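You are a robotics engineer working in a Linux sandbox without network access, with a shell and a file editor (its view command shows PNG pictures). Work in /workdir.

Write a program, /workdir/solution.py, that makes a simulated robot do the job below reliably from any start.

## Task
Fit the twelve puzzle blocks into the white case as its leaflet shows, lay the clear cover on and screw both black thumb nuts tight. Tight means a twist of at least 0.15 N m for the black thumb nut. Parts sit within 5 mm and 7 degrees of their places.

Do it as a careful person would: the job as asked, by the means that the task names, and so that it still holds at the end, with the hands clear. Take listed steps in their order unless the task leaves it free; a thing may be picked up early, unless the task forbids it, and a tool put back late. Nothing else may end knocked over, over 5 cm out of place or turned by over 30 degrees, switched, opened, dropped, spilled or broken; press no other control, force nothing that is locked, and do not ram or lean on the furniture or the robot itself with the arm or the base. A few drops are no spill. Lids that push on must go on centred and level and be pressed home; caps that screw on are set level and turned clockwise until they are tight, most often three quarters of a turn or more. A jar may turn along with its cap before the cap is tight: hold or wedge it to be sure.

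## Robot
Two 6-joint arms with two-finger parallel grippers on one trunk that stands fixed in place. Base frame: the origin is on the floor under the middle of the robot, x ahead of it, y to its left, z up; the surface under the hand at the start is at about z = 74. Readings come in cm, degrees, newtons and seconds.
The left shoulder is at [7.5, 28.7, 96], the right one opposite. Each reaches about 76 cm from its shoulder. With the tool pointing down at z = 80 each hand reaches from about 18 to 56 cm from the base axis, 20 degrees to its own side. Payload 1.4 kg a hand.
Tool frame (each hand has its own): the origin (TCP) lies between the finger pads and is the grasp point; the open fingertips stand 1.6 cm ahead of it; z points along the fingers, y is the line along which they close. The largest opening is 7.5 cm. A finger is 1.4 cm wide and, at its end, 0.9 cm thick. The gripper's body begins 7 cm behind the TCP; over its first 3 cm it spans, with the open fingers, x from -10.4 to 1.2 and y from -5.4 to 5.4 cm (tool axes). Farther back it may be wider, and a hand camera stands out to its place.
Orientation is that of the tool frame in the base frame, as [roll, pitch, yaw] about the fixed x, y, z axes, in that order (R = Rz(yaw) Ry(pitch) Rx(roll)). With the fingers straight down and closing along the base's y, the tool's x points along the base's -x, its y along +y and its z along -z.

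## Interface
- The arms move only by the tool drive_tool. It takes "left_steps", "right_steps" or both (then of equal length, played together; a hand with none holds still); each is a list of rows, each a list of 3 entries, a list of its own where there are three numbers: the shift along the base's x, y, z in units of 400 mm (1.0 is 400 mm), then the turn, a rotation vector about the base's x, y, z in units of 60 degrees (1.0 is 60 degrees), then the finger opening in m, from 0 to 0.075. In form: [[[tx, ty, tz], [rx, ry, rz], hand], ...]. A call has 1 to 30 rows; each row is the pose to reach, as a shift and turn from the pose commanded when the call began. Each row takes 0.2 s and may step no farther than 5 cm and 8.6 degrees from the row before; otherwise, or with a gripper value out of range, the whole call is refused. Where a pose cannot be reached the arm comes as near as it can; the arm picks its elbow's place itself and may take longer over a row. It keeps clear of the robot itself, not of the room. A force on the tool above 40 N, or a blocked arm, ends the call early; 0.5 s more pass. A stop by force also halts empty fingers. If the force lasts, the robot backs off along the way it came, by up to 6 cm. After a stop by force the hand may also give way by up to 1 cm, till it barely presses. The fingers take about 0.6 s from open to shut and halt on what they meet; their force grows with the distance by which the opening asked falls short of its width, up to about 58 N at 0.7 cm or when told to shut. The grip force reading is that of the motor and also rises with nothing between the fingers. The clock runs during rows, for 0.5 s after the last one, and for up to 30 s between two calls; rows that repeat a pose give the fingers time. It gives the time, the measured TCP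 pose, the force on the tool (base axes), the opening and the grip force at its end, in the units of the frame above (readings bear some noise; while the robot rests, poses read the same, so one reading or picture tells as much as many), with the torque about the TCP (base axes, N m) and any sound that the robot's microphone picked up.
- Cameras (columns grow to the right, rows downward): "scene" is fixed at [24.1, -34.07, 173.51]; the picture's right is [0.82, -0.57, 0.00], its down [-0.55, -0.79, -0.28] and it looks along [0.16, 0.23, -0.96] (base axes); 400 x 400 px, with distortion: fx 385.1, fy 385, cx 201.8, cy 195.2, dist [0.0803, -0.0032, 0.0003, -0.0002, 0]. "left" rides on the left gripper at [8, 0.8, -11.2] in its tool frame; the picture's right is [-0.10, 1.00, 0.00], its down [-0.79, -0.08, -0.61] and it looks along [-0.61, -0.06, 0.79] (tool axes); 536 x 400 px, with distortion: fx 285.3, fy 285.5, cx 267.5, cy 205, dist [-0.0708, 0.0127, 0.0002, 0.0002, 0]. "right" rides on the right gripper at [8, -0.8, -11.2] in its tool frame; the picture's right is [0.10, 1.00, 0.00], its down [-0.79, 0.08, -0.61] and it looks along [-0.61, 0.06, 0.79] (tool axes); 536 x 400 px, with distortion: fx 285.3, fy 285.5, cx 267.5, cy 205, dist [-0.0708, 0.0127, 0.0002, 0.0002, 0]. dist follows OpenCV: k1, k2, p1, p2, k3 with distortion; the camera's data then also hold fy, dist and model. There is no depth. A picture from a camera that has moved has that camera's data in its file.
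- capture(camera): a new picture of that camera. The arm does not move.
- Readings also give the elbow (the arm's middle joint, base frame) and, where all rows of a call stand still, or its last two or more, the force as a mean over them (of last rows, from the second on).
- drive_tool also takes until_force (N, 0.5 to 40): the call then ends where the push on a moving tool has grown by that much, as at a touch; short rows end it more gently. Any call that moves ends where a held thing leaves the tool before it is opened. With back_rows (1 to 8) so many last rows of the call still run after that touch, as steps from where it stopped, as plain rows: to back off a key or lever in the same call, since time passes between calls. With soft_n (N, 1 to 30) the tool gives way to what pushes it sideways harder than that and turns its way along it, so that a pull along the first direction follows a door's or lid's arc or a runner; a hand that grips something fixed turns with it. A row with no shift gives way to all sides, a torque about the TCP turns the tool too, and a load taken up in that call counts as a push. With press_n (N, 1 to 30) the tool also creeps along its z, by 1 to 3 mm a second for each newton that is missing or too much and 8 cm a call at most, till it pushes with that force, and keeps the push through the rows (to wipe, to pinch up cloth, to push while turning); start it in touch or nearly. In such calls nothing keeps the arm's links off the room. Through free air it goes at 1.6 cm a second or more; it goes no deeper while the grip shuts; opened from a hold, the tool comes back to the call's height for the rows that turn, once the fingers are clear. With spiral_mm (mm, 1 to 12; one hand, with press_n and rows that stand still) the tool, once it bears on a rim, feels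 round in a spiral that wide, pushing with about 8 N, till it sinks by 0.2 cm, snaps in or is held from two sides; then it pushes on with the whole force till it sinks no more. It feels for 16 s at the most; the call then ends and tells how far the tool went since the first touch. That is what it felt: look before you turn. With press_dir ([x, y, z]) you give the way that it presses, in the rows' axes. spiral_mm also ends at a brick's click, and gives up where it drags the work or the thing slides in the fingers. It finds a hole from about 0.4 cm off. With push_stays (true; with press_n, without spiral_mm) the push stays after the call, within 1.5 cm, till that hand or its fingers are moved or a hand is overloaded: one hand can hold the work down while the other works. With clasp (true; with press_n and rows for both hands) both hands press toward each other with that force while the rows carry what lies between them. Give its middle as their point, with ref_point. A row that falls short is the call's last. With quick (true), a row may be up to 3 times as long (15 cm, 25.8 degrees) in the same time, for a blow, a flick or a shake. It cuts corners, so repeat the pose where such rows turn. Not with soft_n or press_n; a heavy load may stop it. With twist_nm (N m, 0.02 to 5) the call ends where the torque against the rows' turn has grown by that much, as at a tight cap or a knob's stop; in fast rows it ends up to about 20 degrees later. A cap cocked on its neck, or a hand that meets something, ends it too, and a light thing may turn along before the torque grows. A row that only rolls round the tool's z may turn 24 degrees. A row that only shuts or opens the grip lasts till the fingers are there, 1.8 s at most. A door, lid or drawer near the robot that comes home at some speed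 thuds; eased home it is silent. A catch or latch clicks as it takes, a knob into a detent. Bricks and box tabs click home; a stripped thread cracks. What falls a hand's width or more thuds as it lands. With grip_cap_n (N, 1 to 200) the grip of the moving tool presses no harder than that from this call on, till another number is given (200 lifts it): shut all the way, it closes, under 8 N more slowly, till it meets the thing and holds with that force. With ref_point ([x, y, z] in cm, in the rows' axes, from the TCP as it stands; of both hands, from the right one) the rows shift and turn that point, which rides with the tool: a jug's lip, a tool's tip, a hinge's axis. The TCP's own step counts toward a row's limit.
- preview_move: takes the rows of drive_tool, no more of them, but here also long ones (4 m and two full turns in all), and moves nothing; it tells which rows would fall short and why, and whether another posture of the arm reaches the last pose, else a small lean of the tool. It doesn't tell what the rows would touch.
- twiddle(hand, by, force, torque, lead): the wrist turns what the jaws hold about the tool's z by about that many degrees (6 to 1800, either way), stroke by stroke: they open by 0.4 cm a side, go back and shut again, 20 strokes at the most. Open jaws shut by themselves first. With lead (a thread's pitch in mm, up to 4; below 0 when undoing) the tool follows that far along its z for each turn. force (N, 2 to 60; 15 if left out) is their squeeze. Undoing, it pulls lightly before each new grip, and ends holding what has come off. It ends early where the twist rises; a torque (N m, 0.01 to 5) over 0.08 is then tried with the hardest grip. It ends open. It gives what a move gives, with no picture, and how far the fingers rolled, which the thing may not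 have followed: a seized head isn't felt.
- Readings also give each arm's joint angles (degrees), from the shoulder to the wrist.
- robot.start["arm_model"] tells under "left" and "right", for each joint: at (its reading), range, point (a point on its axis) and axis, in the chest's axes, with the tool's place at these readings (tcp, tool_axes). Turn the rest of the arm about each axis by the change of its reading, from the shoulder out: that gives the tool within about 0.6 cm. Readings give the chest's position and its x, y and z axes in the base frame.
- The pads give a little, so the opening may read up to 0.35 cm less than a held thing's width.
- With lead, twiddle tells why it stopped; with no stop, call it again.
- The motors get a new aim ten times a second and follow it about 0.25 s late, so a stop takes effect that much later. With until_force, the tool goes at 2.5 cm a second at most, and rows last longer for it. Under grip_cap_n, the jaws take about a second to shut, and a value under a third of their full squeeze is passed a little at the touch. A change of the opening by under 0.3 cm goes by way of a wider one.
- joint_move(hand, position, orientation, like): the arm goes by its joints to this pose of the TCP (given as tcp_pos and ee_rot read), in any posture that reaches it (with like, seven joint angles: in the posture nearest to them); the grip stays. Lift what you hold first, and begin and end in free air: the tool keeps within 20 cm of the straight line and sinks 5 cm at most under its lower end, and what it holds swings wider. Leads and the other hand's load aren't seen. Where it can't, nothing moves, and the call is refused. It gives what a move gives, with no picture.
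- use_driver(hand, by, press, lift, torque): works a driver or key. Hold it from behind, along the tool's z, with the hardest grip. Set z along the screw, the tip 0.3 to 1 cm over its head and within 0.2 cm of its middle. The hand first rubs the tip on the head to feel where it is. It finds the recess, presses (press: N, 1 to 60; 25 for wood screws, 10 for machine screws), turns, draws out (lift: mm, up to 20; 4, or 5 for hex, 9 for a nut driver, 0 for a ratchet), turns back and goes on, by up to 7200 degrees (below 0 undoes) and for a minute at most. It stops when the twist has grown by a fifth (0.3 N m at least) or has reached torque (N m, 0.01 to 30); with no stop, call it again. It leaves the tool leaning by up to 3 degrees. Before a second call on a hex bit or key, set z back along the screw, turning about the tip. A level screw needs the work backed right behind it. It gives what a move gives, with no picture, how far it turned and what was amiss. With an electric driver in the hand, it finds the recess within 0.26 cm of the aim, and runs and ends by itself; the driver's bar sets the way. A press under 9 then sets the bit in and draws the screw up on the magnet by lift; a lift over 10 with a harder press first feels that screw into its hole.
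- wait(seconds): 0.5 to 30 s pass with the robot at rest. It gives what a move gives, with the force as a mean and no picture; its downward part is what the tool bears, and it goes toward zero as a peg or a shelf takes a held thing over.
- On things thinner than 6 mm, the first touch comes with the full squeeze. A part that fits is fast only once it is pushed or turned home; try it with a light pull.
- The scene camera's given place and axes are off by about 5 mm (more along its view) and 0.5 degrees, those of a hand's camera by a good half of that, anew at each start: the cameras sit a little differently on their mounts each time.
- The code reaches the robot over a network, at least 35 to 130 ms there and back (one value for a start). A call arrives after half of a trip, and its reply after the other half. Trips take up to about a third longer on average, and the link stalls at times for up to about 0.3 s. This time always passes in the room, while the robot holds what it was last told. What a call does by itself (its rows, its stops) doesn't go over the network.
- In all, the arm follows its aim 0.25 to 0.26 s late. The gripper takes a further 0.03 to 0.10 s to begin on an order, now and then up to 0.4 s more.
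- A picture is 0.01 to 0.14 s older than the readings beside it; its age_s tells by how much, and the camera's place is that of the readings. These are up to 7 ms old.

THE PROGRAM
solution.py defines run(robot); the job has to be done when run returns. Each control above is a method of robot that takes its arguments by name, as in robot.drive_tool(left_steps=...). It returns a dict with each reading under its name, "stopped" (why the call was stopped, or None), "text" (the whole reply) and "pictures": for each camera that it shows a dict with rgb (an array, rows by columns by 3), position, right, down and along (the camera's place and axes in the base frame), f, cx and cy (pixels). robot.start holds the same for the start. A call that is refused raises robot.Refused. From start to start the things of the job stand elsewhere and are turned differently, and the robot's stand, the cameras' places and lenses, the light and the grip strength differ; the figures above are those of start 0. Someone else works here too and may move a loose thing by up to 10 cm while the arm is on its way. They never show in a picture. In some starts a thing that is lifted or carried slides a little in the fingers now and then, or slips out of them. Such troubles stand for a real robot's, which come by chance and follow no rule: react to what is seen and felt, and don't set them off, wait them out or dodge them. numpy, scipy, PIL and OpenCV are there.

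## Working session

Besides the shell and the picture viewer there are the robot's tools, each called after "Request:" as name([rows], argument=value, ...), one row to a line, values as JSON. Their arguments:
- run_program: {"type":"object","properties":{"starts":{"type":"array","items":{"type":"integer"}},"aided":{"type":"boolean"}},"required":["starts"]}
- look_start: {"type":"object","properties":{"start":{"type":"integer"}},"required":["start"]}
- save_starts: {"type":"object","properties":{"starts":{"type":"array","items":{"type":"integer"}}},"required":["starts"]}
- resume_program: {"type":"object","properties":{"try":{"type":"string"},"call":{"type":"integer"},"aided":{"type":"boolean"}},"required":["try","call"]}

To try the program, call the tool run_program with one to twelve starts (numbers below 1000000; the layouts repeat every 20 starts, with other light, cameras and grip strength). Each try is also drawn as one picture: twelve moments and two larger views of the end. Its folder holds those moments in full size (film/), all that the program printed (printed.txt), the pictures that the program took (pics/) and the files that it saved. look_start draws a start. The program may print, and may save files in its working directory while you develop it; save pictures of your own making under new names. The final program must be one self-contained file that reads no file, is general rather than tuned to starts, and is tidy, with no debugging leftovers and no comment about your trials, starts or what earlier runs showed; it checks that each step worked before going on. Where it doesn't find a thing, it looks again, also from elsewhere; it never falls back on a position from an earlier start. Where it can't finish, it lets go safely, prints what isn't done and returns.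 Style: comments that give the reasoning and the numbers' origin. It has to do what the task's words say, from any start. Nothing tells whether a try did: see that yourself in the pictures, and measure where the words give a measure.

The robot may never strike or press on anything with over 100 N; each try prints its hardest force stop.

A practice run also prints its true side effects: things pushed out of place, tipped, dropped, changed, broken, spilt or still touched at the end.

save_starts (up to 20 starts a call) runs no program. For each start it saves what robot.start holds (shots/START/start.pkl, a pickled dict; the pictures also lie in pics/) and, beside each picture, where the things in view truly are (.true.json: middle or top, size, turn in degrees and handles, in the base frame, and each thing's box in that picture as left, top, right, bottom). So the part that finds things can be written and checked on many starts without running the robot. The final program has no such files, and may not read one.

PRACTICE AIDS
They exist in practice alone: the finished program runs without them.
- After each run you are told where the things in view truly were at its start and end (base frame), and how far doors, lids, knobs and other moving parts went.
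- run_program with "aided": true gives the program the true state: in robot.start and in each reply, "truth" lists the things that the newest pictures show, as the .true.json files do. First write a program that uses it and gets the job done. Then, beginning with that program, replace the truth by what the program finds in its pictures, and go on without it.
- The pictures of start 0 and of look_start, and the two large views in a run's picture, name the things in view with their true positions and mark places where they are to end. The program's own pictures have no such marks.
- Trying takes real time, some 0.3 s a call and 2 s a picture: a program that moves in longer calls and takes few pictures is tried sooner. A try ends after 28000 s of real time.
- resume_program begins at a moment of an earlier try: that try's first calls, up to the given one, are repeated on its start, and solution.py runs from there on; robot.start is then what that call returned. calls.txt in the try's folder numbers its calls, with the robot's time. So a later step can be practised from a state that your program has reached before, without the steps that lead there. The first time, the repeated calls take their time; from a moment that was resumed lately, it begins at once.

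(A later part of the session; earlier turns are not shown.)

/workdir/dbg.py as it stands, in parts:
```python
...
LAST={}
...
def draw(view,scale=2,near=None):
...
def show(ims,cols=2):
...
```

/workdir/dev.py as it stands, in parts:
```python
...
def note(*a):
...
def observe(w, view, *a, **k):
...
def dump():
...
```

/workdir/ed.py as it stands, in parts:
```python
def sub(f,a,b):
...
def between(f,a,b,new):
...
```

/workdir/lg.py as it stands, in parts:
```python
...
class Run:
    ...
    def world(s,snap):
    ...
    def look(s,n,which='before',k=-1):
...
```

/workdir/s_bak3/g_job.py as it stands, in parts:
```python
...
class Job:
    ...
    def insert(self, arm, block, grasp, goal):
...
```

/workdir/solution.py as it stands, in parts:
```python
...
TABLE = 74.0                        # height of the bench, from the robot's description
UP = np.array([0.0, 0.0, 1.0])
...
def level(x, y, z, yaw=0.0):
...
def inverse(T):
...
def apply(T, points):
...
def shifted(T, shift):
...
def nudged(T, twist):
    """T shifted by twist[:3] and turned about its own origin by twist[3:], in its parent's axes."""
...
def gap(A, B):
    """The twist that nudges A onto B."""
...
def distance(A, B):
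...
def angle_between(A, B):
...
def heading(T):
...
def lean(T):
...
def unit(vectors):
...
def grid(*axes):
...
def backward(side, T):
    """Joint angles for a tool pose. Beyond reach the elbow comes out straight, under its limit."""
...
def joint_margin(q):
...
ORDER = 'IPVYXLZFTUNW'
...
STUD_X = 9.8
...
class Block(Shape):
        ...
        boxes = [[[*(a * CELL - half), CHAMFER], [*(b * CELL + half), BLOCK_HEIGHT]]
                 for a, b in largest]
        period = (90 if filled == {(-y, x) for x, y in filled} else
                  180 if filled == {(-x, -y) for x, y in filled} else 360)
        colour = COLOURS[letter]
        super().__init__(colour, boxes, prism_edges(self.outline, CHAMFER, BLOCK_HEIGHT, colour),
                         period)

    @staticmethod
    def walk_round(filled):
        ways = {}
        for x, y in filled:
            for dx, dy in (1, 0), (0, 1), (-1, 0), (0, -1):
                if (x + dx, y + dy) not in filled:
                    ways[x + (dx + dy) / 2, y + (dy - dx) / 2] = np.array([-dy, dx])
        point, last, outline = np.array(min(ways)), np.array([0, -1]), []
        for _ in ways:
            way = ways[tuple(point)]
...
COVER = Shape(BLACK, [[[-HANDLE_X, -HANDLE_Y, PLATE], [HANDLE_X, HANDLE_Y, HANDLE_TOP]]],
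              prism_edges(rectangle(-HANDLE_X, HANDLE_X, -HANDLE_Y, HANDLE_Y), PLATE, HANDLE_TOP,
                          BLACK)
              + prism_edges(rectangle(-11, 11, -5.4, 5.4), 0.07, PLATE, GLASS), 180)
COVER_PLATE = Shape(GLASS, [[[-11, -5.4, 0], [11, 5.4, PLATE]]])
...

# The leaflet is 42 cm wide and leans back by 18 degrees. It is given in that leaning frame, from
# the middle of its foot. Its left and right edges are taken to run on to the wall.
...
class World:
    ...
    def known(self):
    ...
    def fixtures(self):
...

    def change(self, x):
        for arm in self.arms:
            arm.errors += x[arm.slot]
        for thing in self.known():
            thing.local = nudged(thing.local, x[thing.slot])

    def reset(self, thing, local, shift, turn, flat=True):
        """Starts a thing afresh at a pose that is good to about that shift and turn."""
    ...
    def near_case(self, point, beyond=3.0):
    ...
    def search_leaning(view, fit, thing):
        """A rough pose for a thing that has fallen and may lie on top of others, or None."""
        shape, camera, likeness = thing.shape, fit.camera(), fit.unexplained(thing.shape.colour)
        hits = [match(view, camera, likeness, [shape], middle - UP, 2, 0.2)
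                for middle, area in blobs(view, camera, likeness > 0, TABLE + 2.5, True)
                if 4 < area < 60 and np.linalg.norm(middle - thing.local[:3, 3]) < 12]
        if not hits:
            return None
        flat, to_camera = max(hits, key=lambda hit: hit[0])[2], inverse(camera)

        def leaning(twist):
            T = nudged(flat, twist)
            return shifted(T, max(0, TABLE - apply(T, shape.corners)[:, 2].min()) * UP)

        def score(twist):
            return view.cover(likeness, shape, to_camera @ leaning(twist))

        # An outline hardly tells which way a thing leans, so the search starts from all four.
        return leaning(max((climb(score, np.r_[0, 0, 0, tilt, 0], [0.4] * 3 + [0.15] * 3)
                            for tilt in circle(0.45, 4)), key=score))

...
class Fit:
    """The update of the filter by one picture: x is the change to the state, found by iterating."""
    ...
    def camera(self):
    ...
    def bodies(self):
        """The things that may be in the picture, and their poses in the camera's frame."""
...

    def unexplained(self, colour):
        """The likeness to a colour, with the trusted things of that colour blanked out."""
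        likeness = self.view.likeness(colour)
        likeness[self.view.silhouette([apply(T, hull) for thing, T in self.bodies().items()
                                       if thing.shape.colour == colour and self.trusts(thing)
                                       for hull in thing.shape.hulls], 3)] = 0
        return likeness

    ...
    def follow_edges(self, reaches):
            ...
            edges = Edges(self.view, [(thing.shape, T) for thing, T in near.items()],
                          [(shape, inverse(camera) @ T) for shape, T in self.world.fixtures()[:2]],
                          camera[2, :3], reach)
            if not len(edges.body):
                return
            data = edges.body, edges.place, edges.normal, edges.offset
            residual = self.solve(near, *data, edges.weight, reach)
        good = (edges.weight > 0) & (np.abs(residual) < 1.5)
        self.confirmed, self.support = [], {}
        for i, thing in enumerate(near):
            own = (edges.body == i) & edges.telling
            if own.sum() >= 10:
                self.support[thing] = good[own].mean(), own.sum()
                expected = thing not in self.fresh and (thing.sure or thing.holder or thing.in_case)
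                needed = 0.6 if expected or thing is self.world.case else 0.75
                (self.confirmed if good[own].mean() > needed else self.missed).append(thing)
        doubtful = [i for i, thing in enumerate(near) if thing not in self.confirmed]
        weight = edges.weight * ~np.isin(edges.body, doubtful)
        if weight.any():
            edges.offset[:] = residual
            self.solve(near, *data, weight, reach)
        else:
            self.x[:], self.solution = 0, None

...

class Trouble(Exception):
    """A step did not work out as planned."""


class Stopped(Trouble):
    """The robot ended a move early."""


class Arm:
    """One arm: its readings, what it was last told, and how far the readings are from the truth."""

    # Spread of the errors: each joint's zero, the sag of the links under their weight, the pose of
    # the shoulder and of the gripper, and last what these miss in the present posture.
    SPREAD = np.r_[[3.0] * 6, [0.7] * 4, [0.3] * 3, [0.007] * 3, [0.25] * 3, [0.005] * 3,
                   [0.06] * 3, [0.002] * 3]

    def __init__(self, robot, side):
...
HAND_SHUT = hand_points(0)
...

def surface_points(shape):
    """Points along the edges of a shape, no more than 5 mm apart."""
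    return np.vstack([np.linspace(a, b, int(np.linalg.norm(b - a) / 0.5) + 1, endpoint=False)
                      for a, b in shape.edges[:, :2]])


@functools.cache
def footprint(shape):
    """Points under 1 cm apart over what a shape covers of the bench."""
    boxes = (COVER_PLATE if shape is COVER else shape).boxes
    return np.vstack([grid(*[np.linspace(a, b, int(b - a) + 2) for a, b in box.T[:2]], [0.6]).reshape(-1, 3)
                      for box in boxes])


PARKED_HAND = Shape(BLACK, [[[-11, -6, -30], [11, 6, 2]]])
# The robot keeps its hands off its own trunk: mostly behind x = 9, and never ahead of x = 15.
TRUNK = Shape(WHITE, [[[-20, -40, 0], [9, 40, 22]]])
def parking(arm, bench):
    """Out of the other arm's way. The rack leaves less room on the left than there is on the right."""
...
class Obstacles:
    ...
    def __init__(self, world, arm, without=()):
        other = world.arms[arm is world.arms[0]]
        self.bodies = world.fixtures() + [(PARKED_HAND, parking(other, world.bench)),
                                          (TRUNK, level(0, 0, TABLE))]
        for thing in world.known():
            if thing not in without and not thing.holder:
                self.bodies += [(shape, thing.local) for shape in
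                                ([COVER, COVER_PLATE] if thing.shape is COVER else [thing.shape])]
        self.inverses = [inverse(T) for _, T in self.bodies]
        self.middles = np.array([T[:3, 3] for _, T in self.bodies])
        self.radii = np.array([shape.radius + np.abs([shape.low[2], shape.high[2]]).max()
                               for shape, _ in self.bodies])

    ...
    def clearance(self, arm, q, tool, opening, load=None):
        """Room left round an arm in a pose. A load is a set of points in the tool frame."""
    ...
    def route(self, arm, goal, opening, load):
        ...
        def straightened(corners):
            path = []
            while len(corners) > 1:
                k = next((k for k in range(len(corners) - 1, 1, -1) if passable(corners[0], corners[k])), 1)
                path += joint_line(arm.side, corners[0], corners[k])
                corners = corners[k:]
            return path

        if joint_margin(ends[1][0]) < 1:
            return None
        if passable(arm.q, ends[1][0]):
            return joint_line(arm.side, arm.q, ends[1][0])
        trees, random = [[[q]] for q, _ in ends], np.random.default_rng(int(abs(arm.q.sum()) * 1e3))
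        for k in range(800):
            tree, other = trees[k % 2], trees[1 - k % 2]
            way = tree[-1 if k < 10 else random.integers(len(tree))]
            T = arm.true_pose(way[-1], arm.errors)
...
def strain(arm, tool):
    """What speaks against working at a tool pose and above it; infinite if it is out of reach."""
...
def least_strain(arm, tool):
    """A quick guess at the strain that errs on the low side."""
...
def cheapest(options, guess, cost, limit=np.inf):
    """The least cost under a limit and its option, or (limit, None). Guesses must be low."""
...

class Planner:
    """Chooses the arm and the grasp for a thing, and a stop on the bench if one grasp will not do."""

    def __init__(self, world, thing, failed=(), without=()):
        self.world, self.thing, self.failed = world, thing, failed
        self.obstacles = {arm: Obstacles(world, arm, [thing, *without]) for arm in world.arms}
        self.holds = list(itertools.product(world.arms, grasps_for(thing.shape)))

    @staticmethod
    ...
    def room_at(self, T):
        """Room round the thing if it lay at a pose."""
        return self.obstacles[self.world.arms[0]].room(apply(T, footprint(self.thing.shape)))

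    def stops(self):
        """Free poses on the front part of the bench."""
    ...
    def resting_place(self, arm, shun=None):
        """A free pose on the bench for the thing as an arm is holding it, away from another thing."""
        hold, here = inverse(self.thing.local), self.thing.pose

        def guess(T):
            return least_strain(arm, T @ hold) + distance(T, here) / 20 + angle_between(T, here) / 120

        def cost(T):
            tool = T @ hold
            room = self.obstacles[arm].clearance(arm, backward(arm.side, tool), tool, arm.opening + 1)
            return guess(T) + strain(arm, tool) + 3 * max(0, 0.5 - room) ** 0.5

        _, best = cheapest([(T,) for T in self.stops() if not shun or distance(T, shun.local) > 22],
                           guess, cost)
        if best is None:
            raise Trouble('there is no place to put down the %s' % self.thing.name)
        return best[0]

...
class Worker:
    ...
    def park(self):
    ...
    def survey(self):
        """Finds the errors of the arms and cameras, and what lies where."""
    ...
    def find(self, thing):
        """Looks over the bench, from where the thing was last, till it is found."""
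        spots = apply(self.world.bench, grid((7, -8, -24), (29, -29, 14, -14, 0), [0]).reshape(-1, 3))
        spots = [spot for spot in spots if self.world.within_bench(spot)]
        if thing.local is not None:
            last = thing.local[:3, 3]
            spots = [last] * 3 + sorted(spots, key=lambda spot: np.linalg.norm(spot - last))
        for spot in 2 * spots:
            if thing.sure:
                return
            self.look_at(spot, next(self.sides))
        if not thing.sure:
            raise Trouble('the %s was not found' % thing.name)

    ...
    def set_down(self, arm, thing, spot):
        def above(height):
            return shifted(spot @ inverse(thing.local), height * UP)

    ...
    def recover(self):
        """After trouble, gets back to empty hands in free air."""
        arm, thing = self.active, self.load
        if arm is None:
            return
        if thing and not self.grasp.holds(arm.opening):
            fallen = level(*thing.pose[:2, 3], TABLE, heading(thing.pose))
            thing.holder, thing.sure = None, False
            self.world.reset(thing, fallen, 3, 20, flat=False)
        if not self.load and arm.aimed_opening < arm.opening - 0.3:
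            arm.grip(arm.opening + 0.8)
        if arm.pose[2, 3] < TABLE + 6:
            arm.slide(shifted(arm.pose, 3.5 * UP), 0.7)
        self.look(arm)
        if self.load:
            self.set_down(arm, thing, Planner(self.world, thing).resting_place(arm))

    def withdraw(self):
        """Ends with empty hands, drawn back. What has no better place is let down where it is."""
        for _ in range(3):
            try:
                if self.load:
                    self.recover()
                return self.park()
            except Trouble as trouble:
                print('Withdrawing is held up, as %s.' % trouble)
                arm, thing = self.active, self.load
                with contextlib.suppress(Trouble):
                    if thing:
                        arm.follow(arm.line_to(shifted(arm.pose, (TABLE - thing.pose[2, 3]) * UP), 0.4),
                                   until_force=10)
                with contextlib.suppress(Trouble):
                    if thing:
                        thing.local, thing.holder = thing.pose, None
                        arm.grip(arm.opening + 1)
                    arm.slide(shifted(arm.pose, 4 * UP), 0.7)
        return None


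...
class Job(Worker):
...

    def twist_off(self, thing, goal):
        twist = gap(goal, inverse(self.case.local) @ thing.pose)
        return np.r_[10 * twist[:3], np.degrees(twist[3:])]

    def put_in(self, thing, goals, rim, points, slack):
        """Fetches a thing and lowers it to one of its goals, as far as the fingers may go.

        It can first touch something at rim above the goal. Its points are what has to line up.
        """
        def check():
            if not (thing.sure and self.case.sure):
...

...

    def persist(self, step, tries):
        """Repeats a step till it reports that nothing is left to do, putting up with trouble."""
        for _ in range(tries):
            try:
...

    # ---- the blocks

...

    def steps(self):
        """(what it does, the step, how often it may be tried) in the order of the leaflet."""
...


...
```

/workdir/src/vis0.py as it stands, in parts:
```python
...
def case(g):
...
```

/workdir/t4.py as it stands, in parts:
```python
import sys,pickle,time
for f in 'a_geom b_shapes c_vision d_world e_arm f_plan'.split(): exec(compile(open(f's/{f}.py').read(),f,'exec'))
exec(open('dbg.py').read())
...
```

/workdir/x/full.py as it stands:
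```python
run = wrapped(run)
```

View /workdir/v/a.png

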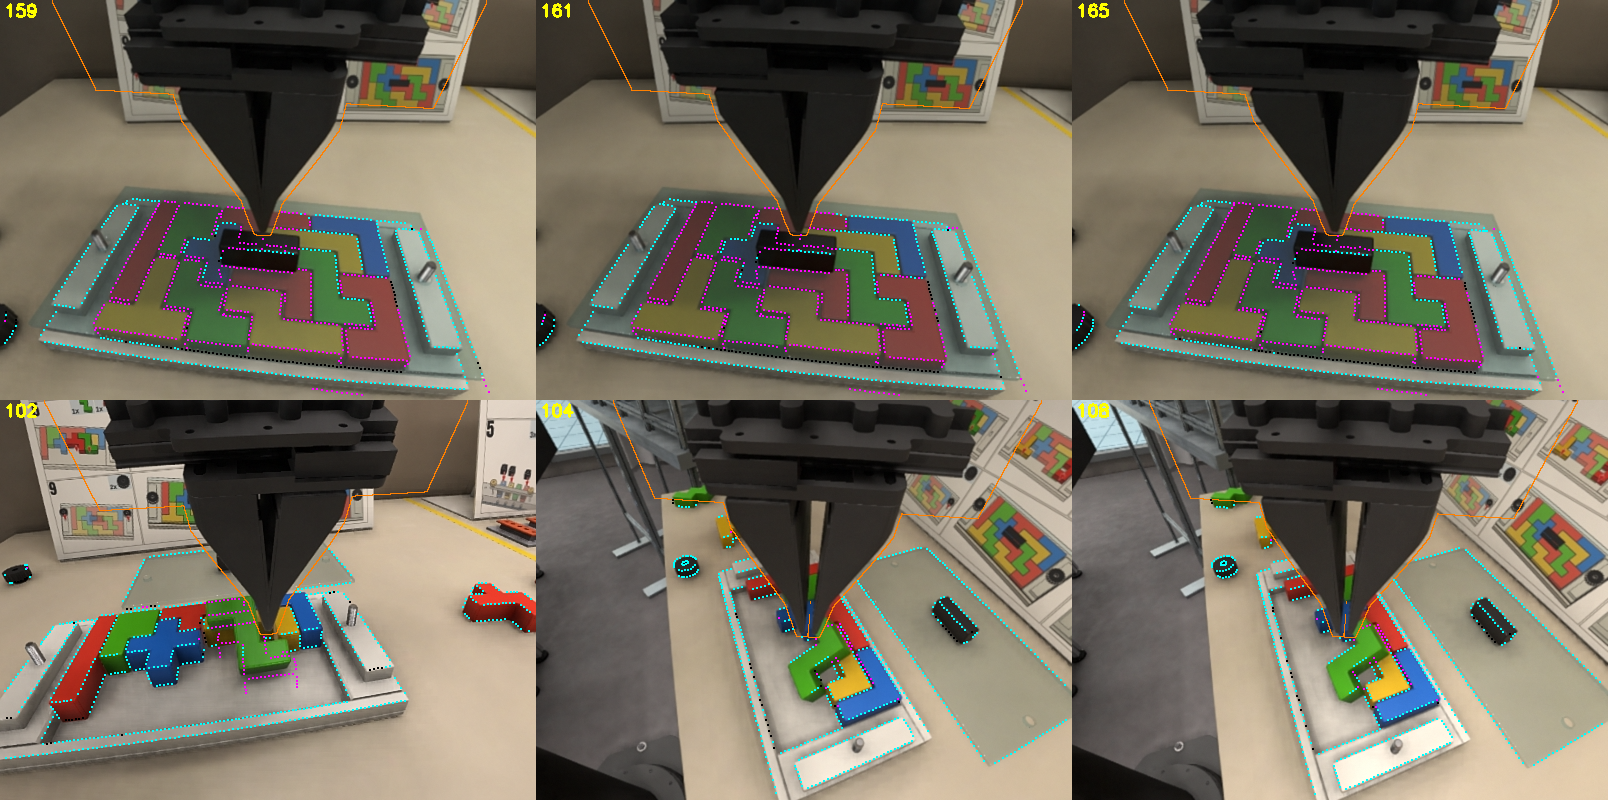

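```bash
cd /workdir; cp -r s s_bak6; cat ed.py; cat s/c_vision.py
```

```text
def sub(f,a,b):
    f='/workdir/s/'+f+'.py';s=open(f).read();assert s.count(a)==1,(f,a[:60],s.count(a));open(f,'w').write(s.replace(a,b))
def between(f,a,b,new):
    f='/workdir/s/'+f+'.py';s=open(f).read();assert s.count(a)==1,(f,a,s.count(a));i=s.index(a);j=s.index(b,i+1) if b else len(s);open(f,'w').write(s[:i]+new+s[j:])
# -------------------------------------------------------------------------------------- vision

class View:
    """One picture of a hand camera, with each pixel sorted by its colour."""

    def __init__(self, picture, arm):
        self.arm, self.opening = arm, arm.opening
        self.rgb = picture['rgb']
        self.size = np.array(self.rgb.shape[1::-1])
        self.focal = np.array([picture['f'], picture['fy']])
        self.centre = np.array([picture['cx'], picture['cy']])
        self.lens = np.array(picture['dist'], float)
        self.q = backward(arm.side, read_camera(picture) @ inverse(arm.told_mount))
        # The limits of saturation are those of a pixel that is half paint and half bench; the bench
        # itself stays under 0.4 and yellowish, whatever the colour cast.
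        hue, saturation, value = cv2.split(cv2.cvtColor(self.smooth() / 255, cv2.COLOR_RGB2HSV))
        hue = (hue + 30) % 360 - 30
        self.label = np.where(value < 0.3, BLACK, BENCH).astype(np.uint8)
        for colour, (low, high, least) in enumerate([(-15, 20, 0.52), (30, 62, 0.52),
                                                     (76, 130, 0.44), (195, 240, 0.33)]):
            self.label[(hue > low) & (hue < high) & (saturation > least)
                       & (saturation * value > 0.09)] = colour
        self.tints = TINTS.copy()
        for colour in range(4):
            core = cv2.erode(np.uint8(self.label == colour), np.ones((5, 5))) > 0
            if core.sum() > 100:
                self.tints[colour] = np.median(self.rgb[core], 0)

    def smooth(self):
        return cv2.GaussianBlur(self.rgb.astype(np.float32), (0, 0), 0.7)

    def project(self, points):
        """Pixels of points in the camera's frame, with OpenCV's model of distortion."""
        x = points[..., :2] / np.maximum(points[..., 2:], 1e-3)
        squares = np.minimum(x * x, 2.5)        # the polynomial folds back far outside the picture
        r = squares.sum(-1, keepdims=True)
        k = self.lens
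        return (x * (1 + k[0] * r + k[1] * r * r) + 2 * x[..., :1] * x[..., 1:] * k[2:4]
                + (r + 2 * squares) * k[[3, 2]]) * self.focal + self.centre

    def rays(self, pixels):
        rays = np.c_[(pixels - self.centre) / self.focal, np.ones(len(pixels))]
        for _ in range(4):
            rays[:, :2] += (pixels - self.project(rays)) / self.focal
        return rays

    def gradients(self, points, normals):
        """How many pixels along the normals the points move for each cm in the camera's frame."""
        pixels = self.project(points)
        return np.stack([((self.project(points + step) - pixels) * normals).sum(1) / 1e-3
                         for step in np.eye(3) * 1e-3], 1)

    def labels_at(self, pixels):
        return sample(self.label, pixels, cv2.INTER_NEAREST, HAND)

    def silhouette(self, hulls, grow=0):
        """Mask of convex sets of points in the camera's frame."""
        mask = np.zeros(self.label.shape, np.uint8)
        for hull in hulls:
            if hull[:, 2].min() > 1:
                fill_hull(mask, self.project(hull).clip(-2000, 2000))
        return cv2.dilate(mask, np.ones((2 * grow + 1, 2 * grow + 1))) > 0

    def cover(self, likeness, shape, T):
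        """The sum of a likeness over the silhouette of a shape at a pose in the camera's frame."""
        return likeness[self.silhouette([apply(T, hull) for hull in shape.hulls])].sum()

    def hide_hand(self):
        sections = finger_sections(self.opening)
        hulls = [finger[i:i + 2].reshape(-1, 3) for finger in sections
                 for i in range(len(FINGER) - 1)] + [grid(*PALM.T).reshape(-1, 3)]
        to_camera = inverse(self.arm.mount)
        self.label[self.silhouette([apply(to_camera, hull) for hull in hulls], 2)] = HAND

    def blueness(self):
        rgb = self.smooth() + 1
        return np.log(rgb[..., 2] / rgb[..., 0])

    def likeness(self, colour):
        """Image of how well each pixel suits a colour: 1 yes, -1 no, 0 hidden by the hand."""
        suits = self.label == colour
        if colour > BLUE:
            value, bluer = self.smooth().max(2), self.blueness() - self.arm.bench_blueness
            bench = value[(self.label == BENCH) & (np.abs(bluer) < 0.05)]
            value /= np.percentile(bench, 70) if len(bench) > 2000 else 170
            # White is some 15 % bluer than the beige bench; the floor is too, but far darker.
            # Gloss lifts black to at most half the brightness of the bench.
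            suits = (self.label > BLUE) & ((bluer > 0.08) & (value > 0.75) if colour == WHITE
                                           else value < 0.55)
        return np.where(self.label == HAND, 0, np.where(suits, 1, -1)).astype(np.float32)


def read_camera(picture):
    u, _, vt = np.linalg.svd(np.c_[picture['right'], picture['down'], picture['along']])
    return pose(u @ vt, picture['position'])


def sample(image, pixels, mode=cv2.INTER_LINEAR, outside=0):
    pixels = pixels.astype(np.float32).clip(-1e4, 1e4)
    return cv2.remap(image, pixels[..., 0], pixels[..., 1], mode, borderValue=outside)


def fill_hull(mask, points):
    hull = cv2.convexHull(np.round(points * 8).astype(np.int32))
    cv2.fillConvexPoly(mask, hull, 1, shift=3)


def cast(bodies, rays):
    """Depth and number of the body that each ray hits. A body is a shape and its camera pose."""
    depth, which = np.full(len(rays), np.inf), np.full(len(rays), -1)
    for i, (shape, T) in enumerate(bodies):
        origin, ways = -T[:3, 3] @ T[:3, :3], rays @ T[:3, :3] + 1e-12
        a, b = (shape.low - origin) / ways, (shape.high - origin) / ways
        near = np.nonzero(np.minimum(a, b).max(1) <= np.maximum(a, b).min(1))[0]
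        ways = ways[near]
        for low, high in shape.boxes:
            a, b = (low - origin) / ways, (high - origin) / ways
            enter, leave = np.minimum(a, b), np.maximum(a, b)
            if shape.is_round:
                squared = (ways[:, :2] ** 2).sum(1)
                middle = -ways[:, :2] @ origin[:2] / squared
                chord = middle ** 2 - (origin[:2] @ origin[:2] - high[0] ** 2) / squared
                half = np.sign(chord) * np.sqrt(np.abs(chord))
                enter[:, 0], leave[:, 0] = middle - half, middle + half
            enter = enter.max(1)
            hit = (enter <= leave.min(1)) & (enter > 0) & (enter < depth[near])
            depth[near[hit]], which[near[hit]] = enter[hit], i
    return depth, which


class Edges:
    """Points every 4 pixels along the visible edges of some bodies, and where the picture has them.

    Each point has its body's number, its place in the camera's frame, a normal in the picture that
    points into its face, the offset along it at which an edge was found, and a weight (0: none).
    """

    def __init__(self, view, bodies, screens, up, reach):
        self.view = view
        self.lay_out(bodies, screens, up)
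        self.offset = self.weight = self.telling = None
        if len(self.body):
            self.measure(reach)

    def lay_out(self, bodies, screens, up):
        view = self.view
        body = np.concatenate([np.full(len(s.edges), i) for i, (s, _) in enumerate(bodies)])
        colour = np.concatenate([s.edge_colours for s, _ in bodies])
        curved = np.array([s.is_round for s, _ in bodies])[body]
        edges = np.vstack([s.edges @ T[:3, :3].T + np.outer([1, 1, 0, 0, 0, 0], T[:3, 3])
                           for s, T in bodies])
        # An edge with one face in view is an outline. With two it is a crease, which shows only
        # where one of them faces up into the light and the other does not.
        faces = np.einsum('nfi,ni->nf', edges[:, 2:4], edges[:, 0]) < 0
        upward = edges[:, 2:4] @ up
        crease = faces.all(1)
        second = np.where(crease, upward[:, 1] > upward[:, 0], faces[:, 1])
        inward = np.where(second[:, None], edges[:, 5], edges[:, 4])
        usable = faces.any(1) & (edges[:, :2, 2].max(1) > 4)
        usable &= ~crease | (np.abs(upward[:, 0] - upward[:, 1]) > 0.5) & (colour != GLASS)
        start, span = edges[:, 0], edges[:, 1] - edges[:, 0]
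        middle = start + span / 2
        length = 10 * np.linalg.norm(view.project(middle + span / 10) - view.project(middle), axis=1)
        length = np.clip(length, 1e-3, 400)
        end = np.where(curved, 0, 2.5)          # corners are blurred, so they are left out
        count = np.where(usable, np.ceil((length - 2 * end - 1) / 4), 0).clip(0).astype(int)
        e = np.repeat(np.arange(len(edges)), count)
        k = np.arange(len(e)) - np.repeat(np.cumsum(count) - count, count)
        share = (end[e] + (k + 0.5) / count[e] * (length - 2 * end)[e]) / length[e]
        place = start[e] + span[e] * share[:, None]
        pixel = view.project(place)
        inside = (place[:, 2] > 4) & (pixel > 4).all(1) & (pixel < view.size - 5).all(1)
        e, place, pixel = e[inside], place[inside], pixel[inside]
        self.body = body[e]
        if not len(e):
            return
        normal = unit(view.project(place + 0.01 * unit(span[e])) - pixel)[:, ::-1] * [-1, 1]
        breadth = 100 * ((view.project(place + 0.01 * inward[e]) - pixel) * normal).sum(1)
        normal *= np.sign(breadth + 1e-12)[:, None]
        beside = pixel[:, None] + np.array([0, 2.5, -2.5])[:, None] * normal[:, None]
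        rays = view.rays(beside.reshape(-1, 2))
        rays[::3] = place / place[:, 2:]
        depth, which = (a.reshape(-1, 3) for a in cast(bodies + screens, rays))
        own = which == self.body[:, None]
        clear = depth > place[:, 2:] - 0.03
        keep = clear[:, 0] & (clear | own).all(1) & (own[:, 2] | ~crease[e])
        keep &= (view.labels_at(beside) != HAND).all(1)
        keep &= (np.abs(breadth) > 4) | (colour[e] == GLASS)        # or it blurs into the next edge
        behind = np.array([s.colour for s, _ in bodies + screens] + [BENCH])[which[:, 2]]
        # The clear plate shows only against the bench, and a colour against itself only as a lit
        # face against a shaded one.
        keep &= (colour[e] != GLASS) | (which[:, 1:] < 0).all(1)
        keep &= (colour[e] != behind) | (np.where(second, upward[:, 1], upward[:, 0])[e] > 0.7)
        self.body, self.place, self.pixel, self.normal, self.colour, self.behind = (
            a[keep] for a in (self.body, place, pixel, normal, colour[e], behind))

    def measure(self, reach):
        view, colour, behind = self.view, self.colour, self.behind
        steps = np.arange(-reach - 3, reach + 3.01, 0.5)
        line = self.pixel[:, None] + steps[None, :, None] * self.normal[:, None]
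        across = self.normal[:, None, ::-1] * [-1, 1]
        rgb = view.rgb.astype(np.float32)
        profile = sum(sample(rgb, line + k * across) for k in (-1.2, 0, 1.2)) / 3
        # Each edge is sought in a mix of the channels that rises toward its face. For paint that
        # is the part of its colour which the background lacks, so shadows make no edge.
        tint, other = view.tints[colour], unit(view.tints[behind])
        mix = tint - (tint * other).sum(1, keepdims=True) * other
        mix[colour == WHITE] = np.where((behind == BLUE)[colour == WHITE, None], [1, 0, 0], UP)
        mix[colour == BLACK] = -1
        mix[colour == GLASS] = [-1, 0.9, 0]
        alike = (colour == behind) & (colour != WHITE)
        mix[alike] = tint[alike]
        rise = 2 * gaussian_filter1d(np.einsum('nsc,nc->ns', profile, unit(mix)), 1.2, order=1)
        k = np.arange(5, len(steps) - 5)
        labels, value = view.labels_at(line), profile.max(2)
        inner, outer = labels[:, k + 5], labels[:, k - 5]
        colour, behind, alike = colour[:, None], behind[:, None], alike[:, None]
        fits = np.select(
            [colour <= BLUE, colour == WHITE, colour == GLASS],
            [(inner == colour) & ((outer == colour) == alike),
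             (inner == BENCH) & ((outer > BLUE) | (behind <= BLUE)),
             (inner == BENCH) & (outer == BENCH)],
            (inner > BLUE) & np.where(alike, value[:, k + 5] < 120,
                                      value[:, k + 5] < 0.7 * value[:, k - 5]))
        peak = (rise[:, k] >= rise[:, k - 1]) & (rise[:, k] > rise[:, k + 1]) & (rise[:, k] > 2.5)
        score = np.where(peak & fits & (inner != HAND) & (outer != HAND),
                         np.sqrt(np.abs(rise[:, k])) * np.exp(-0.5 * (steps[k] / reach) ** 2), 0)
        rows, best = np.arange(len(score)), k[score.argmax(1)]
        self.offset = steps[best] + 0.5 * vertex(*(rise[rows, best + i] for i in (-1, 0, 1)))
        self.weight = (score.max(1) > 0) * np.clip(rise[rows, best] / 8, 0, 1)
        # A point that is not found speaks against its body, unless it cannot be expected to show:
        # a crease, the clear plate, or black on black.
        middle = len(steps) // 2
        self.telling = ~alike[:, 0] & ((self.weight > 0) | (self.colour != GLASS) & (
            (self.colour != BLACK) | (value[:, middle - 8:middle + 8].max(1) > 90)))


def vertex(before, at, after):
    """Where the parabola through three samples peaks, in steps from the middle one."""
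    return 0.5 * np.clip((before - after) / np.minimum(before - 2 * at + after, -1e-6), -1, 1)


def fit_mount(views, told):
    """The camera's true pose on the gripper, from the outline of the empty fingers.

    It is told some 3 mm off, which would go straight into every grasp.
    """
    chain = np.array([[-3.88, 0, -3.06], [-1.52, 0, 0.54], [-0.49, 0, TIP], [0.57, 0, TIP],
                      [0.57, 0.27, TIP], [0.57, 0.75, -1.12], [0.6, 1.97, -4.06]])
    outline = np.vstack([np.hstack([a + (b - a) * (np.arange(n)[:, None] + 0.5) / n,
                                    np.tile(b - a, (n, 1))])
                         for a, b, n in zip(chain, chain[1:], (10, 3, 2, 1, 10, 10))])

    def outline_in(view, mount):
        points = np.vstack([(outline[:, :3] + [0, view.opening / 2, 0]) * [1, s, 1] for s in (1, -1)])
        ways = np.vstack([outline[:, 3:] * [s, 1, s] for s in (1, -1)])
        points, ways = apply(inverse(mount), points), ways @ mount[:3, :3]
        pixels = view.project(points)
        return points, pixels, unit(view.project(points + 0.01 * ways) - pixels)[:, ::-1] * [-1, 1]

    shifts = grid(*[np.arange(-1.05, 1.06, 0.15)] * 3).reshape(-1, 3)
    score = -0.02 * len(views) * (shifts ** 2).sum(1)
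    for view in views:
        points, _, normals = outline_in(view, told)
        pixels = view.project(points - (shifts @ told[:3, :3])[:, None])
        dark = np.float32(view.label == BLACK)
        score += (sample(dark, pixels + 2.5 * normals) - sample(dark, pixels - 2.5 * normals)).mean(1)
    # Unknowns: the mount's twist, and how far blur makes dark things look thinner (pixels).
    x = np.r_[shifts[score.argmax()], np.zeros(4)]
    prior = np.diag(np.array([0.3, 0.3, 0.3, 0.005, 0.005, 0.005, 0.3]) ** -2.0)
    for reach in 6, 4, 3, 2, 2:
        mount, H, b = nudged(told, x[:6]), prior.copy(), -prior @ x
        for view in views:
            points, pixels, normals = outline_in(view, mount)
            steps = np.arange(-reach - 3, reach + 3.01, 0.5)
            value = sample(np.float32(view.rgb.max(2)),
                           pixels[:, None] + steps[None, :, None] * normals[:, None])
            fall = -2 * gaussian_filter1d(value, 1.0, order=1)
            rows, best = np.arange(len(fall)), 6 + fall[:, 6:-6].argmax(1)
            offset = steps[best] + 0.5 * vertex(*(fall[rows, best + i] for i in (-1, 0, 1))) - x[6]
            weight = ((fall[rows, best] > 12) & (value[rows, best + 5] < 80)) \
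                / (1 + (offset / (0.3 * reach)) ** 2)
            g = view.gradients(points, normals) @ mount[:3, :3].T
            J = np.c_[-g, -np.cross(points @ mount[:3, :3].T, g), np.ones(len(g))]
            H, b = H + J.T @ (weight[:, None] * J), b + J.T @ (weight * offset)
        x = x + np.linalg.solve(H, b)
    return nudged(told, x[:6])


def find_bench(views, case):
    """The frames of the leaflet and of the bench, from the white paper and the yellow tape."""
    slope = ry(LEAFLET_LEAN)[:, 2]

    def contrast(mask_of, inside, outside):
        total = 0
        for view in views:
            to_camera = inverse(view.arm.true_pose(view.q, view.arm.errors) @ view.arm.mount)
            mask = np.float32(np.where(view.label == HAND, np.nan, mask_of(view)))
            a, b = (sample(mask, view.project(apply(to_camera, np.hstack(points))), outside=np.nan)
                    for points in (inside, outside))
            total = total + np.nansum(a - b, 1)
        return total

    def white(view):
        return view.blueness() > view.arm.bench_blueness + 0.07

    xs, ys = case[0, 3] + np.arange(16, 33, 0.2), case[1, 3] + np.arange(-14, 14, 0.2)
    foot = grid(xs, case[1, 3] + np.arange(-14, 15), [TABLE])[:, :, 0]
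    x = xs[contrast(white, [foot + (0.5 + d) * slope for d in (0.4, 1, 2)],
                    [foot - [d, 0, 0] for d in (0.4, 1, 2)]).argmax()]
    middle = grid([x], ys, [TABLE])[0] + np.arange(1, 16, 0.5)[:, None] * slope
    y = ys[contrast(white, [middle + [0, d, 0] for d in (20, 20.6, -20, -20.6)],
                    [middle + [0, d, 0] for d in (22, 21.4, -22, -21.4)]).argmax()]
    ys = y + np.arange(-8, 8, 0.2)
    tape = grid(x + np.arange(-32, 8, 0.5), ys + TAPE_Y, [TABLE])[:, :, 0].swapaxes(0, 1)
    middle = ys[contrast(lambda view: view.label == YELLOW, [tape + [0, d, 0] for d in (0.3, -0.3)],
                         [tape + [0, d, 0] for d in (1.3, -1.3)]).argmax()]
    return level(x, y, TABLE), level(x, middle, TABLE)


def match(view, camera, likeness, shapes, middle, reach, pixel_size):
    """The best (score up to 1, shape, pose) for some shapes lying flat within reach of middle.

    The picture is laid onto the plane of the shapes' tops and compared with their silhouettes:
    the inside has to have the colour, and a band of 3 pixels round it should not.
    """
    eye, plane = camera[:3, 3], middle[2] + min(shapes[0].high[2], BLOCK_HEIGHT)
    half = int((max(shape.radius for shape in shapes) + 2.5) / pixel_size)
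    slack = int(reach / pixel_size)
    axis = np.arange(-half - slack, half + slack + 1) * pixel_size
    points = grid(middle[0] + axis, middle[1] + axis, [plane])[:, :, 0]
    patch = sample(likeness, view.project(apply(inverse(camera), points)))
    band = cv2.getStructuringElement(cv2.MORPH_ELLIPSE, (7, 7))

    def place(shape, yaw):
        T, mask = level(*middle, yaw), np.zeros((2 * half + 1,) * 2, np.uint8)
        for hull in shape.hulls:
            rays = apply(T, hull) - eye
            spots = eye + rays * (plane - eye[2]) / rays[:, 2:] - middle
            fill_hull(mask, spots[:, 1::-1] / pixel_size + half)
        template = np.float32(1.5 * mask - 0.5 * cv2.dilate(mask, band))
        scores = cv2.matchTemplate(patch, template / np.abs(template).sum(), cv2.TM_CCORR)
        _, score, _, (j, i) = cv2.minMaxLoc(scores)
        return score, shape, shifted(T, [(i - slack) * pixel_size, (j - slack) * pixel_size, 0])

    def best(tries):
        return max((place(*pair) for pair in tries), key=lambda hit: hit[0])

    def turned(shape):
        if shape.is_round:
            return place(shape, 0)
        step = 6 if shape is CASE else 18
        yaw = heading(best((shape, yaw) for yaw in range(0, shape.period, step))[2])
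        return best((shape, yaw + step * k / 4) for k in range(-2, 3))

    return max(map(turned, shapes), key=lambda hit: hit[0])


def climb(score, best, steps):
    """The vector near a first one that has the best score: a random search in shrinking steps."""
    random, top = np.random.default_rng(0), score(best)
    for scale in np.geomspace(1.5, 0.05, 200 * len(steps)):
        guess = best + scale * random.normal(0, steps)
        found = score(guess)
        if found > top:
            top, best = found, guess
    return best


def blobs(view, camera, mask, height, whole_only):
    """Middles (on the plane at that height) and areas in cm^2 of the patches in a mask."""
    count, numbers, stats, middles = cv2.connectedComponentsWithStats(np.uint8(mask))
    rim = cv2.dilate(np.uint8(view.label == HAND), np.ones((3, 3)), borderValue=1) > 0
    cut = set(numbers[rim].tolist()) if whole_only else ()
    for number, area, pixel in zip(range(count), stats[:, cv2.CC_STAT_AREA], middles):
        if number and area > 40 and number not in cut:
            ray = camera[:3, :3] @ view.rays(pixel[None])[0]
            # Flatter than 22 degrees, the sides of a thing hide too much of its outline.
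            if unit(ray)[2] < -0.37:
                depth = (height - camera[2, 3]) / ray[2]
                yield camera[:3, 3] + depth * ray, area * (depth / view.focal[0]) ** 2 / -ray[2]
```

```bash
cd /workdir; cat > /tmp/e1.py <<'E'
import sys; sys.path.insert(0,'/workdir')
from ed import *
# shapes: points on shapes
between('f_plan','def surface_points(shape):','PARKED_HAND =','')
sub('b_shapes','''# The leaflet is 42 cm wide''','''
def surface_points(shape):
    """Points along the edges of a shape, no more than 5 mm apart."""
    return np.vstack([np.linspace(a, b, int(np.linalg.norm(b - a) / 0.5) + 1, endpoint=False)
                      for a, b in shape.edges[:, :2]])


@functools.cache
def footprint(shape):
    """Points under 1 cm apart all over a shape's underside."""
    boxes = (COVER_PLATE if shape is COVER else shape).boxes
    return np.vstack([grid(*[np.linspace(a, b, int(b - a) + 2) for a, b in box.T[:2]], [0]).reshape(-1, 3)
                      for box in boxes])


# The leaflet is 42 cm wide''')
sub('f_plan',"room(apply(T, footprint(self.thing.shape)))","room(apply(T, footprint(self.thing.shape) + 0.6 * UP))")
between('f_plan',"        self.bodies = world.fixtures() + [(PARKED","        self.inverses =","""        self.bodies = world.fixtures() + world.solids(without) + [
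            (PARKED_HAND, parking(other, world.bench)), (TRUNK, level(0, 0, TABLE))]
""")
sub('d_world','''    def change(self, x):''','''    def solids(self, without):
        """(shape, pose) of all that lies on the bench, but for some things."""
        return [(shape, thing.local) for thing in self.known() if thing not in without and not thing.holder
                for shape in ([COVER, COVER_PLATE] if thing.shape is COVER else [thing.shape])]

    def resting(self, thing, T):
        """A pose, raised or lowered till the thing rests on what is under it by more than 3 mm."""
        points = apply(T, np.vstack([footprint(thing.shape), thing.shape.corners]))
        ground = np.full(len(points), TABLE)
        for shape, place in self.solids([thing]):
            if distance(place, T) < shape.radius + 11 * (thing is self.cover) + 6:
                local, (low, high) = apply(inverse(place), points)[:, None], shape.boxes.swapaxes(0, 1)
                over = ((local > low + 0.3) & (local < high - 0.3))[..., :2].all(2)
                ground = np.maximum(ground, (over * (place[2, 3] + high[:, 2])).max(1))
        return shifted(T, (ground - points[:, 2]).max() * UP)

    def change(self, x):''')
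sub('d_world','''    @staticmethod
    def search_leaning(view, fit, thing):''','''    def search_leaning(self, view, fit, thing):''')
sub('d_world','''            T = nudged(flat, twist)
            return shifted(T, max(0, TABLE - apply(T, shape.corners)[:, 2].min()) * UP)
''','''            # Whatever height it rests at, it has to stay on the same line of sight.
            T = nudged(flat, twist)
            rise = self.resting(thing, T)[2, 3] - T[2, 3]
            return self.resting(thing, shifted(T, sight * rise / sight[2]))
''')
sub('d_world','''        flat, to_camera = max(hits, key=lambda hit: hit[0])[2], inverse(camera)
''','''        flat, to_camera = max(hits, key=lambda hit: hit[0])[2], inverse(camera)
        sight = (camera - flat)[:3, 3]
''')
sub('d_world',"[0.4] * 3 + [0.15] * 3)","[0.4, 0.4, 0] + [0.15] * 3)")
between('d_world',"        self.confirmed, self.support = [], {}","        doubtful =","""        self.confirmed = []
        note_support = self.support = {}
        for i, thing in enumerate(near):
            own = (edges.body == i) & edges.telling
            if own.sum() >= 10:
                note_support[thing] = good[own].mean(), own.sum()
                expected = thing not in self.fresh and (thing.sure or thing.holder or thing.in_case)
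                needed = 0.6 if expected or thing is self.world.case else 0.75
                fits = good[own].mean() > needed and not self.has_sunk(thing)
                (self.confirmed if fits else self.missed).append(thing)
""")
sub('d_world','''    def unexplained(self, colour):''','''    def has_sunk(self, thing):
        """One picture hardly tells how far off a fallen thing is, but it cannot be inside others."""
        if thing.flat or thing.sure or thing.holder:
            return False
        T = nudged(thing.local, self.x[thing.slot])
        return self.world.resting(thing, T)[2, 3] > T[2, 3] + 0.7

    def unexplained(self, colour):''')
sub('g_job','''            self.world.reset(thing, fallen, 3, 20, flat=False)
''','''            self.world.reset(thing, self.world.resting(thing, fallen), 3, 20, flat=False)
            thing.in_case = self.world.near_case(fallen[:3, 3], 0)
''')
# no goals in collision
sub('f_plan',"        if joint_margin(ends[1][0]) < 1:","        if joint_margin(ends[1][0]) < 1 or rooms[1] < -0.4:")
# limited levelling
sub('f_plan','''class Planner:''','''def leaving(thing, spot):
    """The tool's pose for leaving a held thing at a spot on the bench.

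    One that was taken askew is levelled only as far as the hand stays off the bench. It then falls flat.
    """
    tool, bulk = spot @ inverse(thing.local), HAND_SHUT[HAND_SHUT[:, 2] < -6.5]
    while (apply(tool, bulk[:, :3])[:, 2] - bulk[:, 3]).min() < TABLE + 0.1 and lean(tool) < 170:
        tool = nudged(tool, np.r_[0, 0, 0, 0.03 * unit(np.cross(UP, tool[:3, 2]))])
        tool = shifted(tool, (TABLE - apply(tool @ thing.local, thing.shape.corners)[:, 2].min()) * UP)
    return tool


class Planner:''')
sub('g_job',"            return shifted(spot @ inverse(thing.local), height * UP)","            return shifted(leaving(thing, spot), height * UP)")
between('f_plan',"        hold, here = inverse(self.thing.local), self.thing.pose","        _, best = cheapest([(T,) for T in self.stops() if","""        here = self.thing.pose

        def guess(T):
            return (least_strain(arm, leaving(self.thing, T)) + distance(T, here) / 20
                    + angle_between(T, here) / 120)

        def cost(T):
            tool = leaving(self.thing, T)
            room = self.obstacles[arm].clearance(arm, backward(arm.side, tool), tool, arm.opening + 1)
            return np.inf if room < -0.2 else guess(T) + strain(arm, tool) + 3 * max(0, 0.5 - room) ** 0.5

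""")
# patience
between('e_arm','class Trouble(Exception):','class Arm:','''class Trouble(Exception):
    """A step did not work out as planned. Its weight is how many of the step's tries that uses up."""
    weight = 1


class Stopped(Trouble):
    """The robot ended a move early. That may have been a knock, which is not to be repeated often."""
    weight = 4


class Lost(Trouble):
    """A thing was sought all over the bench in vain."""
    weight = 8


''')
sub('g_job',"raise Trouble('the %s was not found' % thing.name)","raise Lost('the %s was not found' % thing.name)")
between('h_job','    def persist(self, step, tries):','    # ---- the blocks','''    def persist(self, step):
        """Repeats a step till it reports that nothing is left to do, putting up with some trouble."""
        tries, troubled = 20, False
        while tries > 0:
            try:
                if troubled:
                    self.recover()
                troubled = False
                if step():
                    return
                tries -= 1
            except Trouble as trouble:
                print('Held up, as %s.' % trouble)
                note('TROUBLE', trouble)
                self.failed += [self.attempt] if self.attempt else []
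                self.attempt, troubled, tries = None, True, tries - trouble.weight
        raise Trouble('a step kept failing')

''')
between('h_job','    def steps(self):',None,'''    def take_stock(self):
        for thing in self.things.values():
            self.find(thing)
        return True

    def steps(self):
        """(what it does, the step) in the order of the leaflet."""
        yield 'find all the parts', self.take_stock
        blocks = [self.things[letter] for letter in ORDER]
        for n, block in enumerate(blocks, 1):
            yield 'fit the ' + block.name, functools.partial(self.fit_blocks, blocks[:n])
        yield 'lay the cover on', self.lay_cover
        for stud, which in (STUD_X, 'first'), (-STUD_X, 'second'):
            yield 'screw the %s nut tight' % which, functools.partial(self.screw_nut, stud)


def run(robot):
    job = Job(robot)
    left = list(job.steps())
    try:
        job.survey()
        while left:
            job.persist(left[0][1])
            left.pop(0)
            dump()
    except Trouble as trouble:
        print('Giving up, as %s. Not done: %s.' % (trouble, '; '.join(what for what, _ in left)))
    job.withdraw()
''')
between('h_job','    def twist_off(self, thing, goal):','    def put_in(','')
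sub('g_job','''            try:
                if self.load:
                    self.recover()
                return self.park()''','''            try:
                self.recover()
                return self.park()''') if 0 else None
E
python3 /tmp/e1.py
cat >> dev.py <<'E'
def twist_off(self, thing, goal):
    twist = gap(goal, inverse(self.case.local) @ thing.pose)
    return np.r_[10 * twist[:3], np.degrees(twist[3:])]
Job.twist_off = twist_off
E
cat > build.sh <<'E'
#!/bin/bash
# build.sh [experiment.py...]: solution.py = parts + wrapper + experiments; without arguments the final file
cd /workdir
if [ -n "$1" ]; then cat s/?_*.py dev.py "$@" > solution.py
else cat s/?_*.py | grep -vE '^\s*(note\(|note_|dump\()' | sed -e :a -e '/^\n*$/{$d;N;ba' -e '}' > solution.py; fi
python3 -m py_compile solution.py && wc -l solution.py
E
./build.sh; ./build.sh x/full.py
cat > t27.py <<'E'
from lg import *
import time
ims=[]
for name,t,ns in (('021_7','cover',(159,)),('021_0','Z',(102,103,104)),('021_6','L',(84,89,91))):
  r=Run(name)
  for n in ns:
    w,v,e=r.look(n,'before');L=w.things[t];a=v.arm
    L.local=w.resting(L,level(*L.local[:3,3],heading(L.local)));L.sure=False
    t0=time.time();w.observe(v)
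    T=inverse(w.case.local)@L.pose
    print(n,L.sure,L.in_case,L.flat,T[:3,3].round(1),'lean %.0f head %.0f'%(lean(T),heading(T)),'%.1fs'%(time.time()-t0))
    f=Fit(w,v);v.camera=f.camera();v.near=f.bodies();ims.append(np.ascontiguousarray(draw(v,1)))
show(ims,3)
E
OMP_NUM_THREADS=1 python3 t27.py
```

```text
2250 solution.py
2322 solution.py
159 True False False [0.1 0.  2.4] lean 0 head -0 3.0s
102 True False False [2.9 0.6 1.7] lean 26 head 3 0.5s
103 True False False [2.9 0.7 1.5] lean 24 head 3 1.7s
104 True False False [2.9 0.8 1.6] lean 31 head 2 0.4s
84 False False False [8.6 7.2 0.5] lean 0 head -3 1.7s
89 False False False [8.7 7.2 0.5] lean 0 head -3 12.3s
91 False False False [9.7 8.1 0.5] lean 0 head 145 0.5s
```

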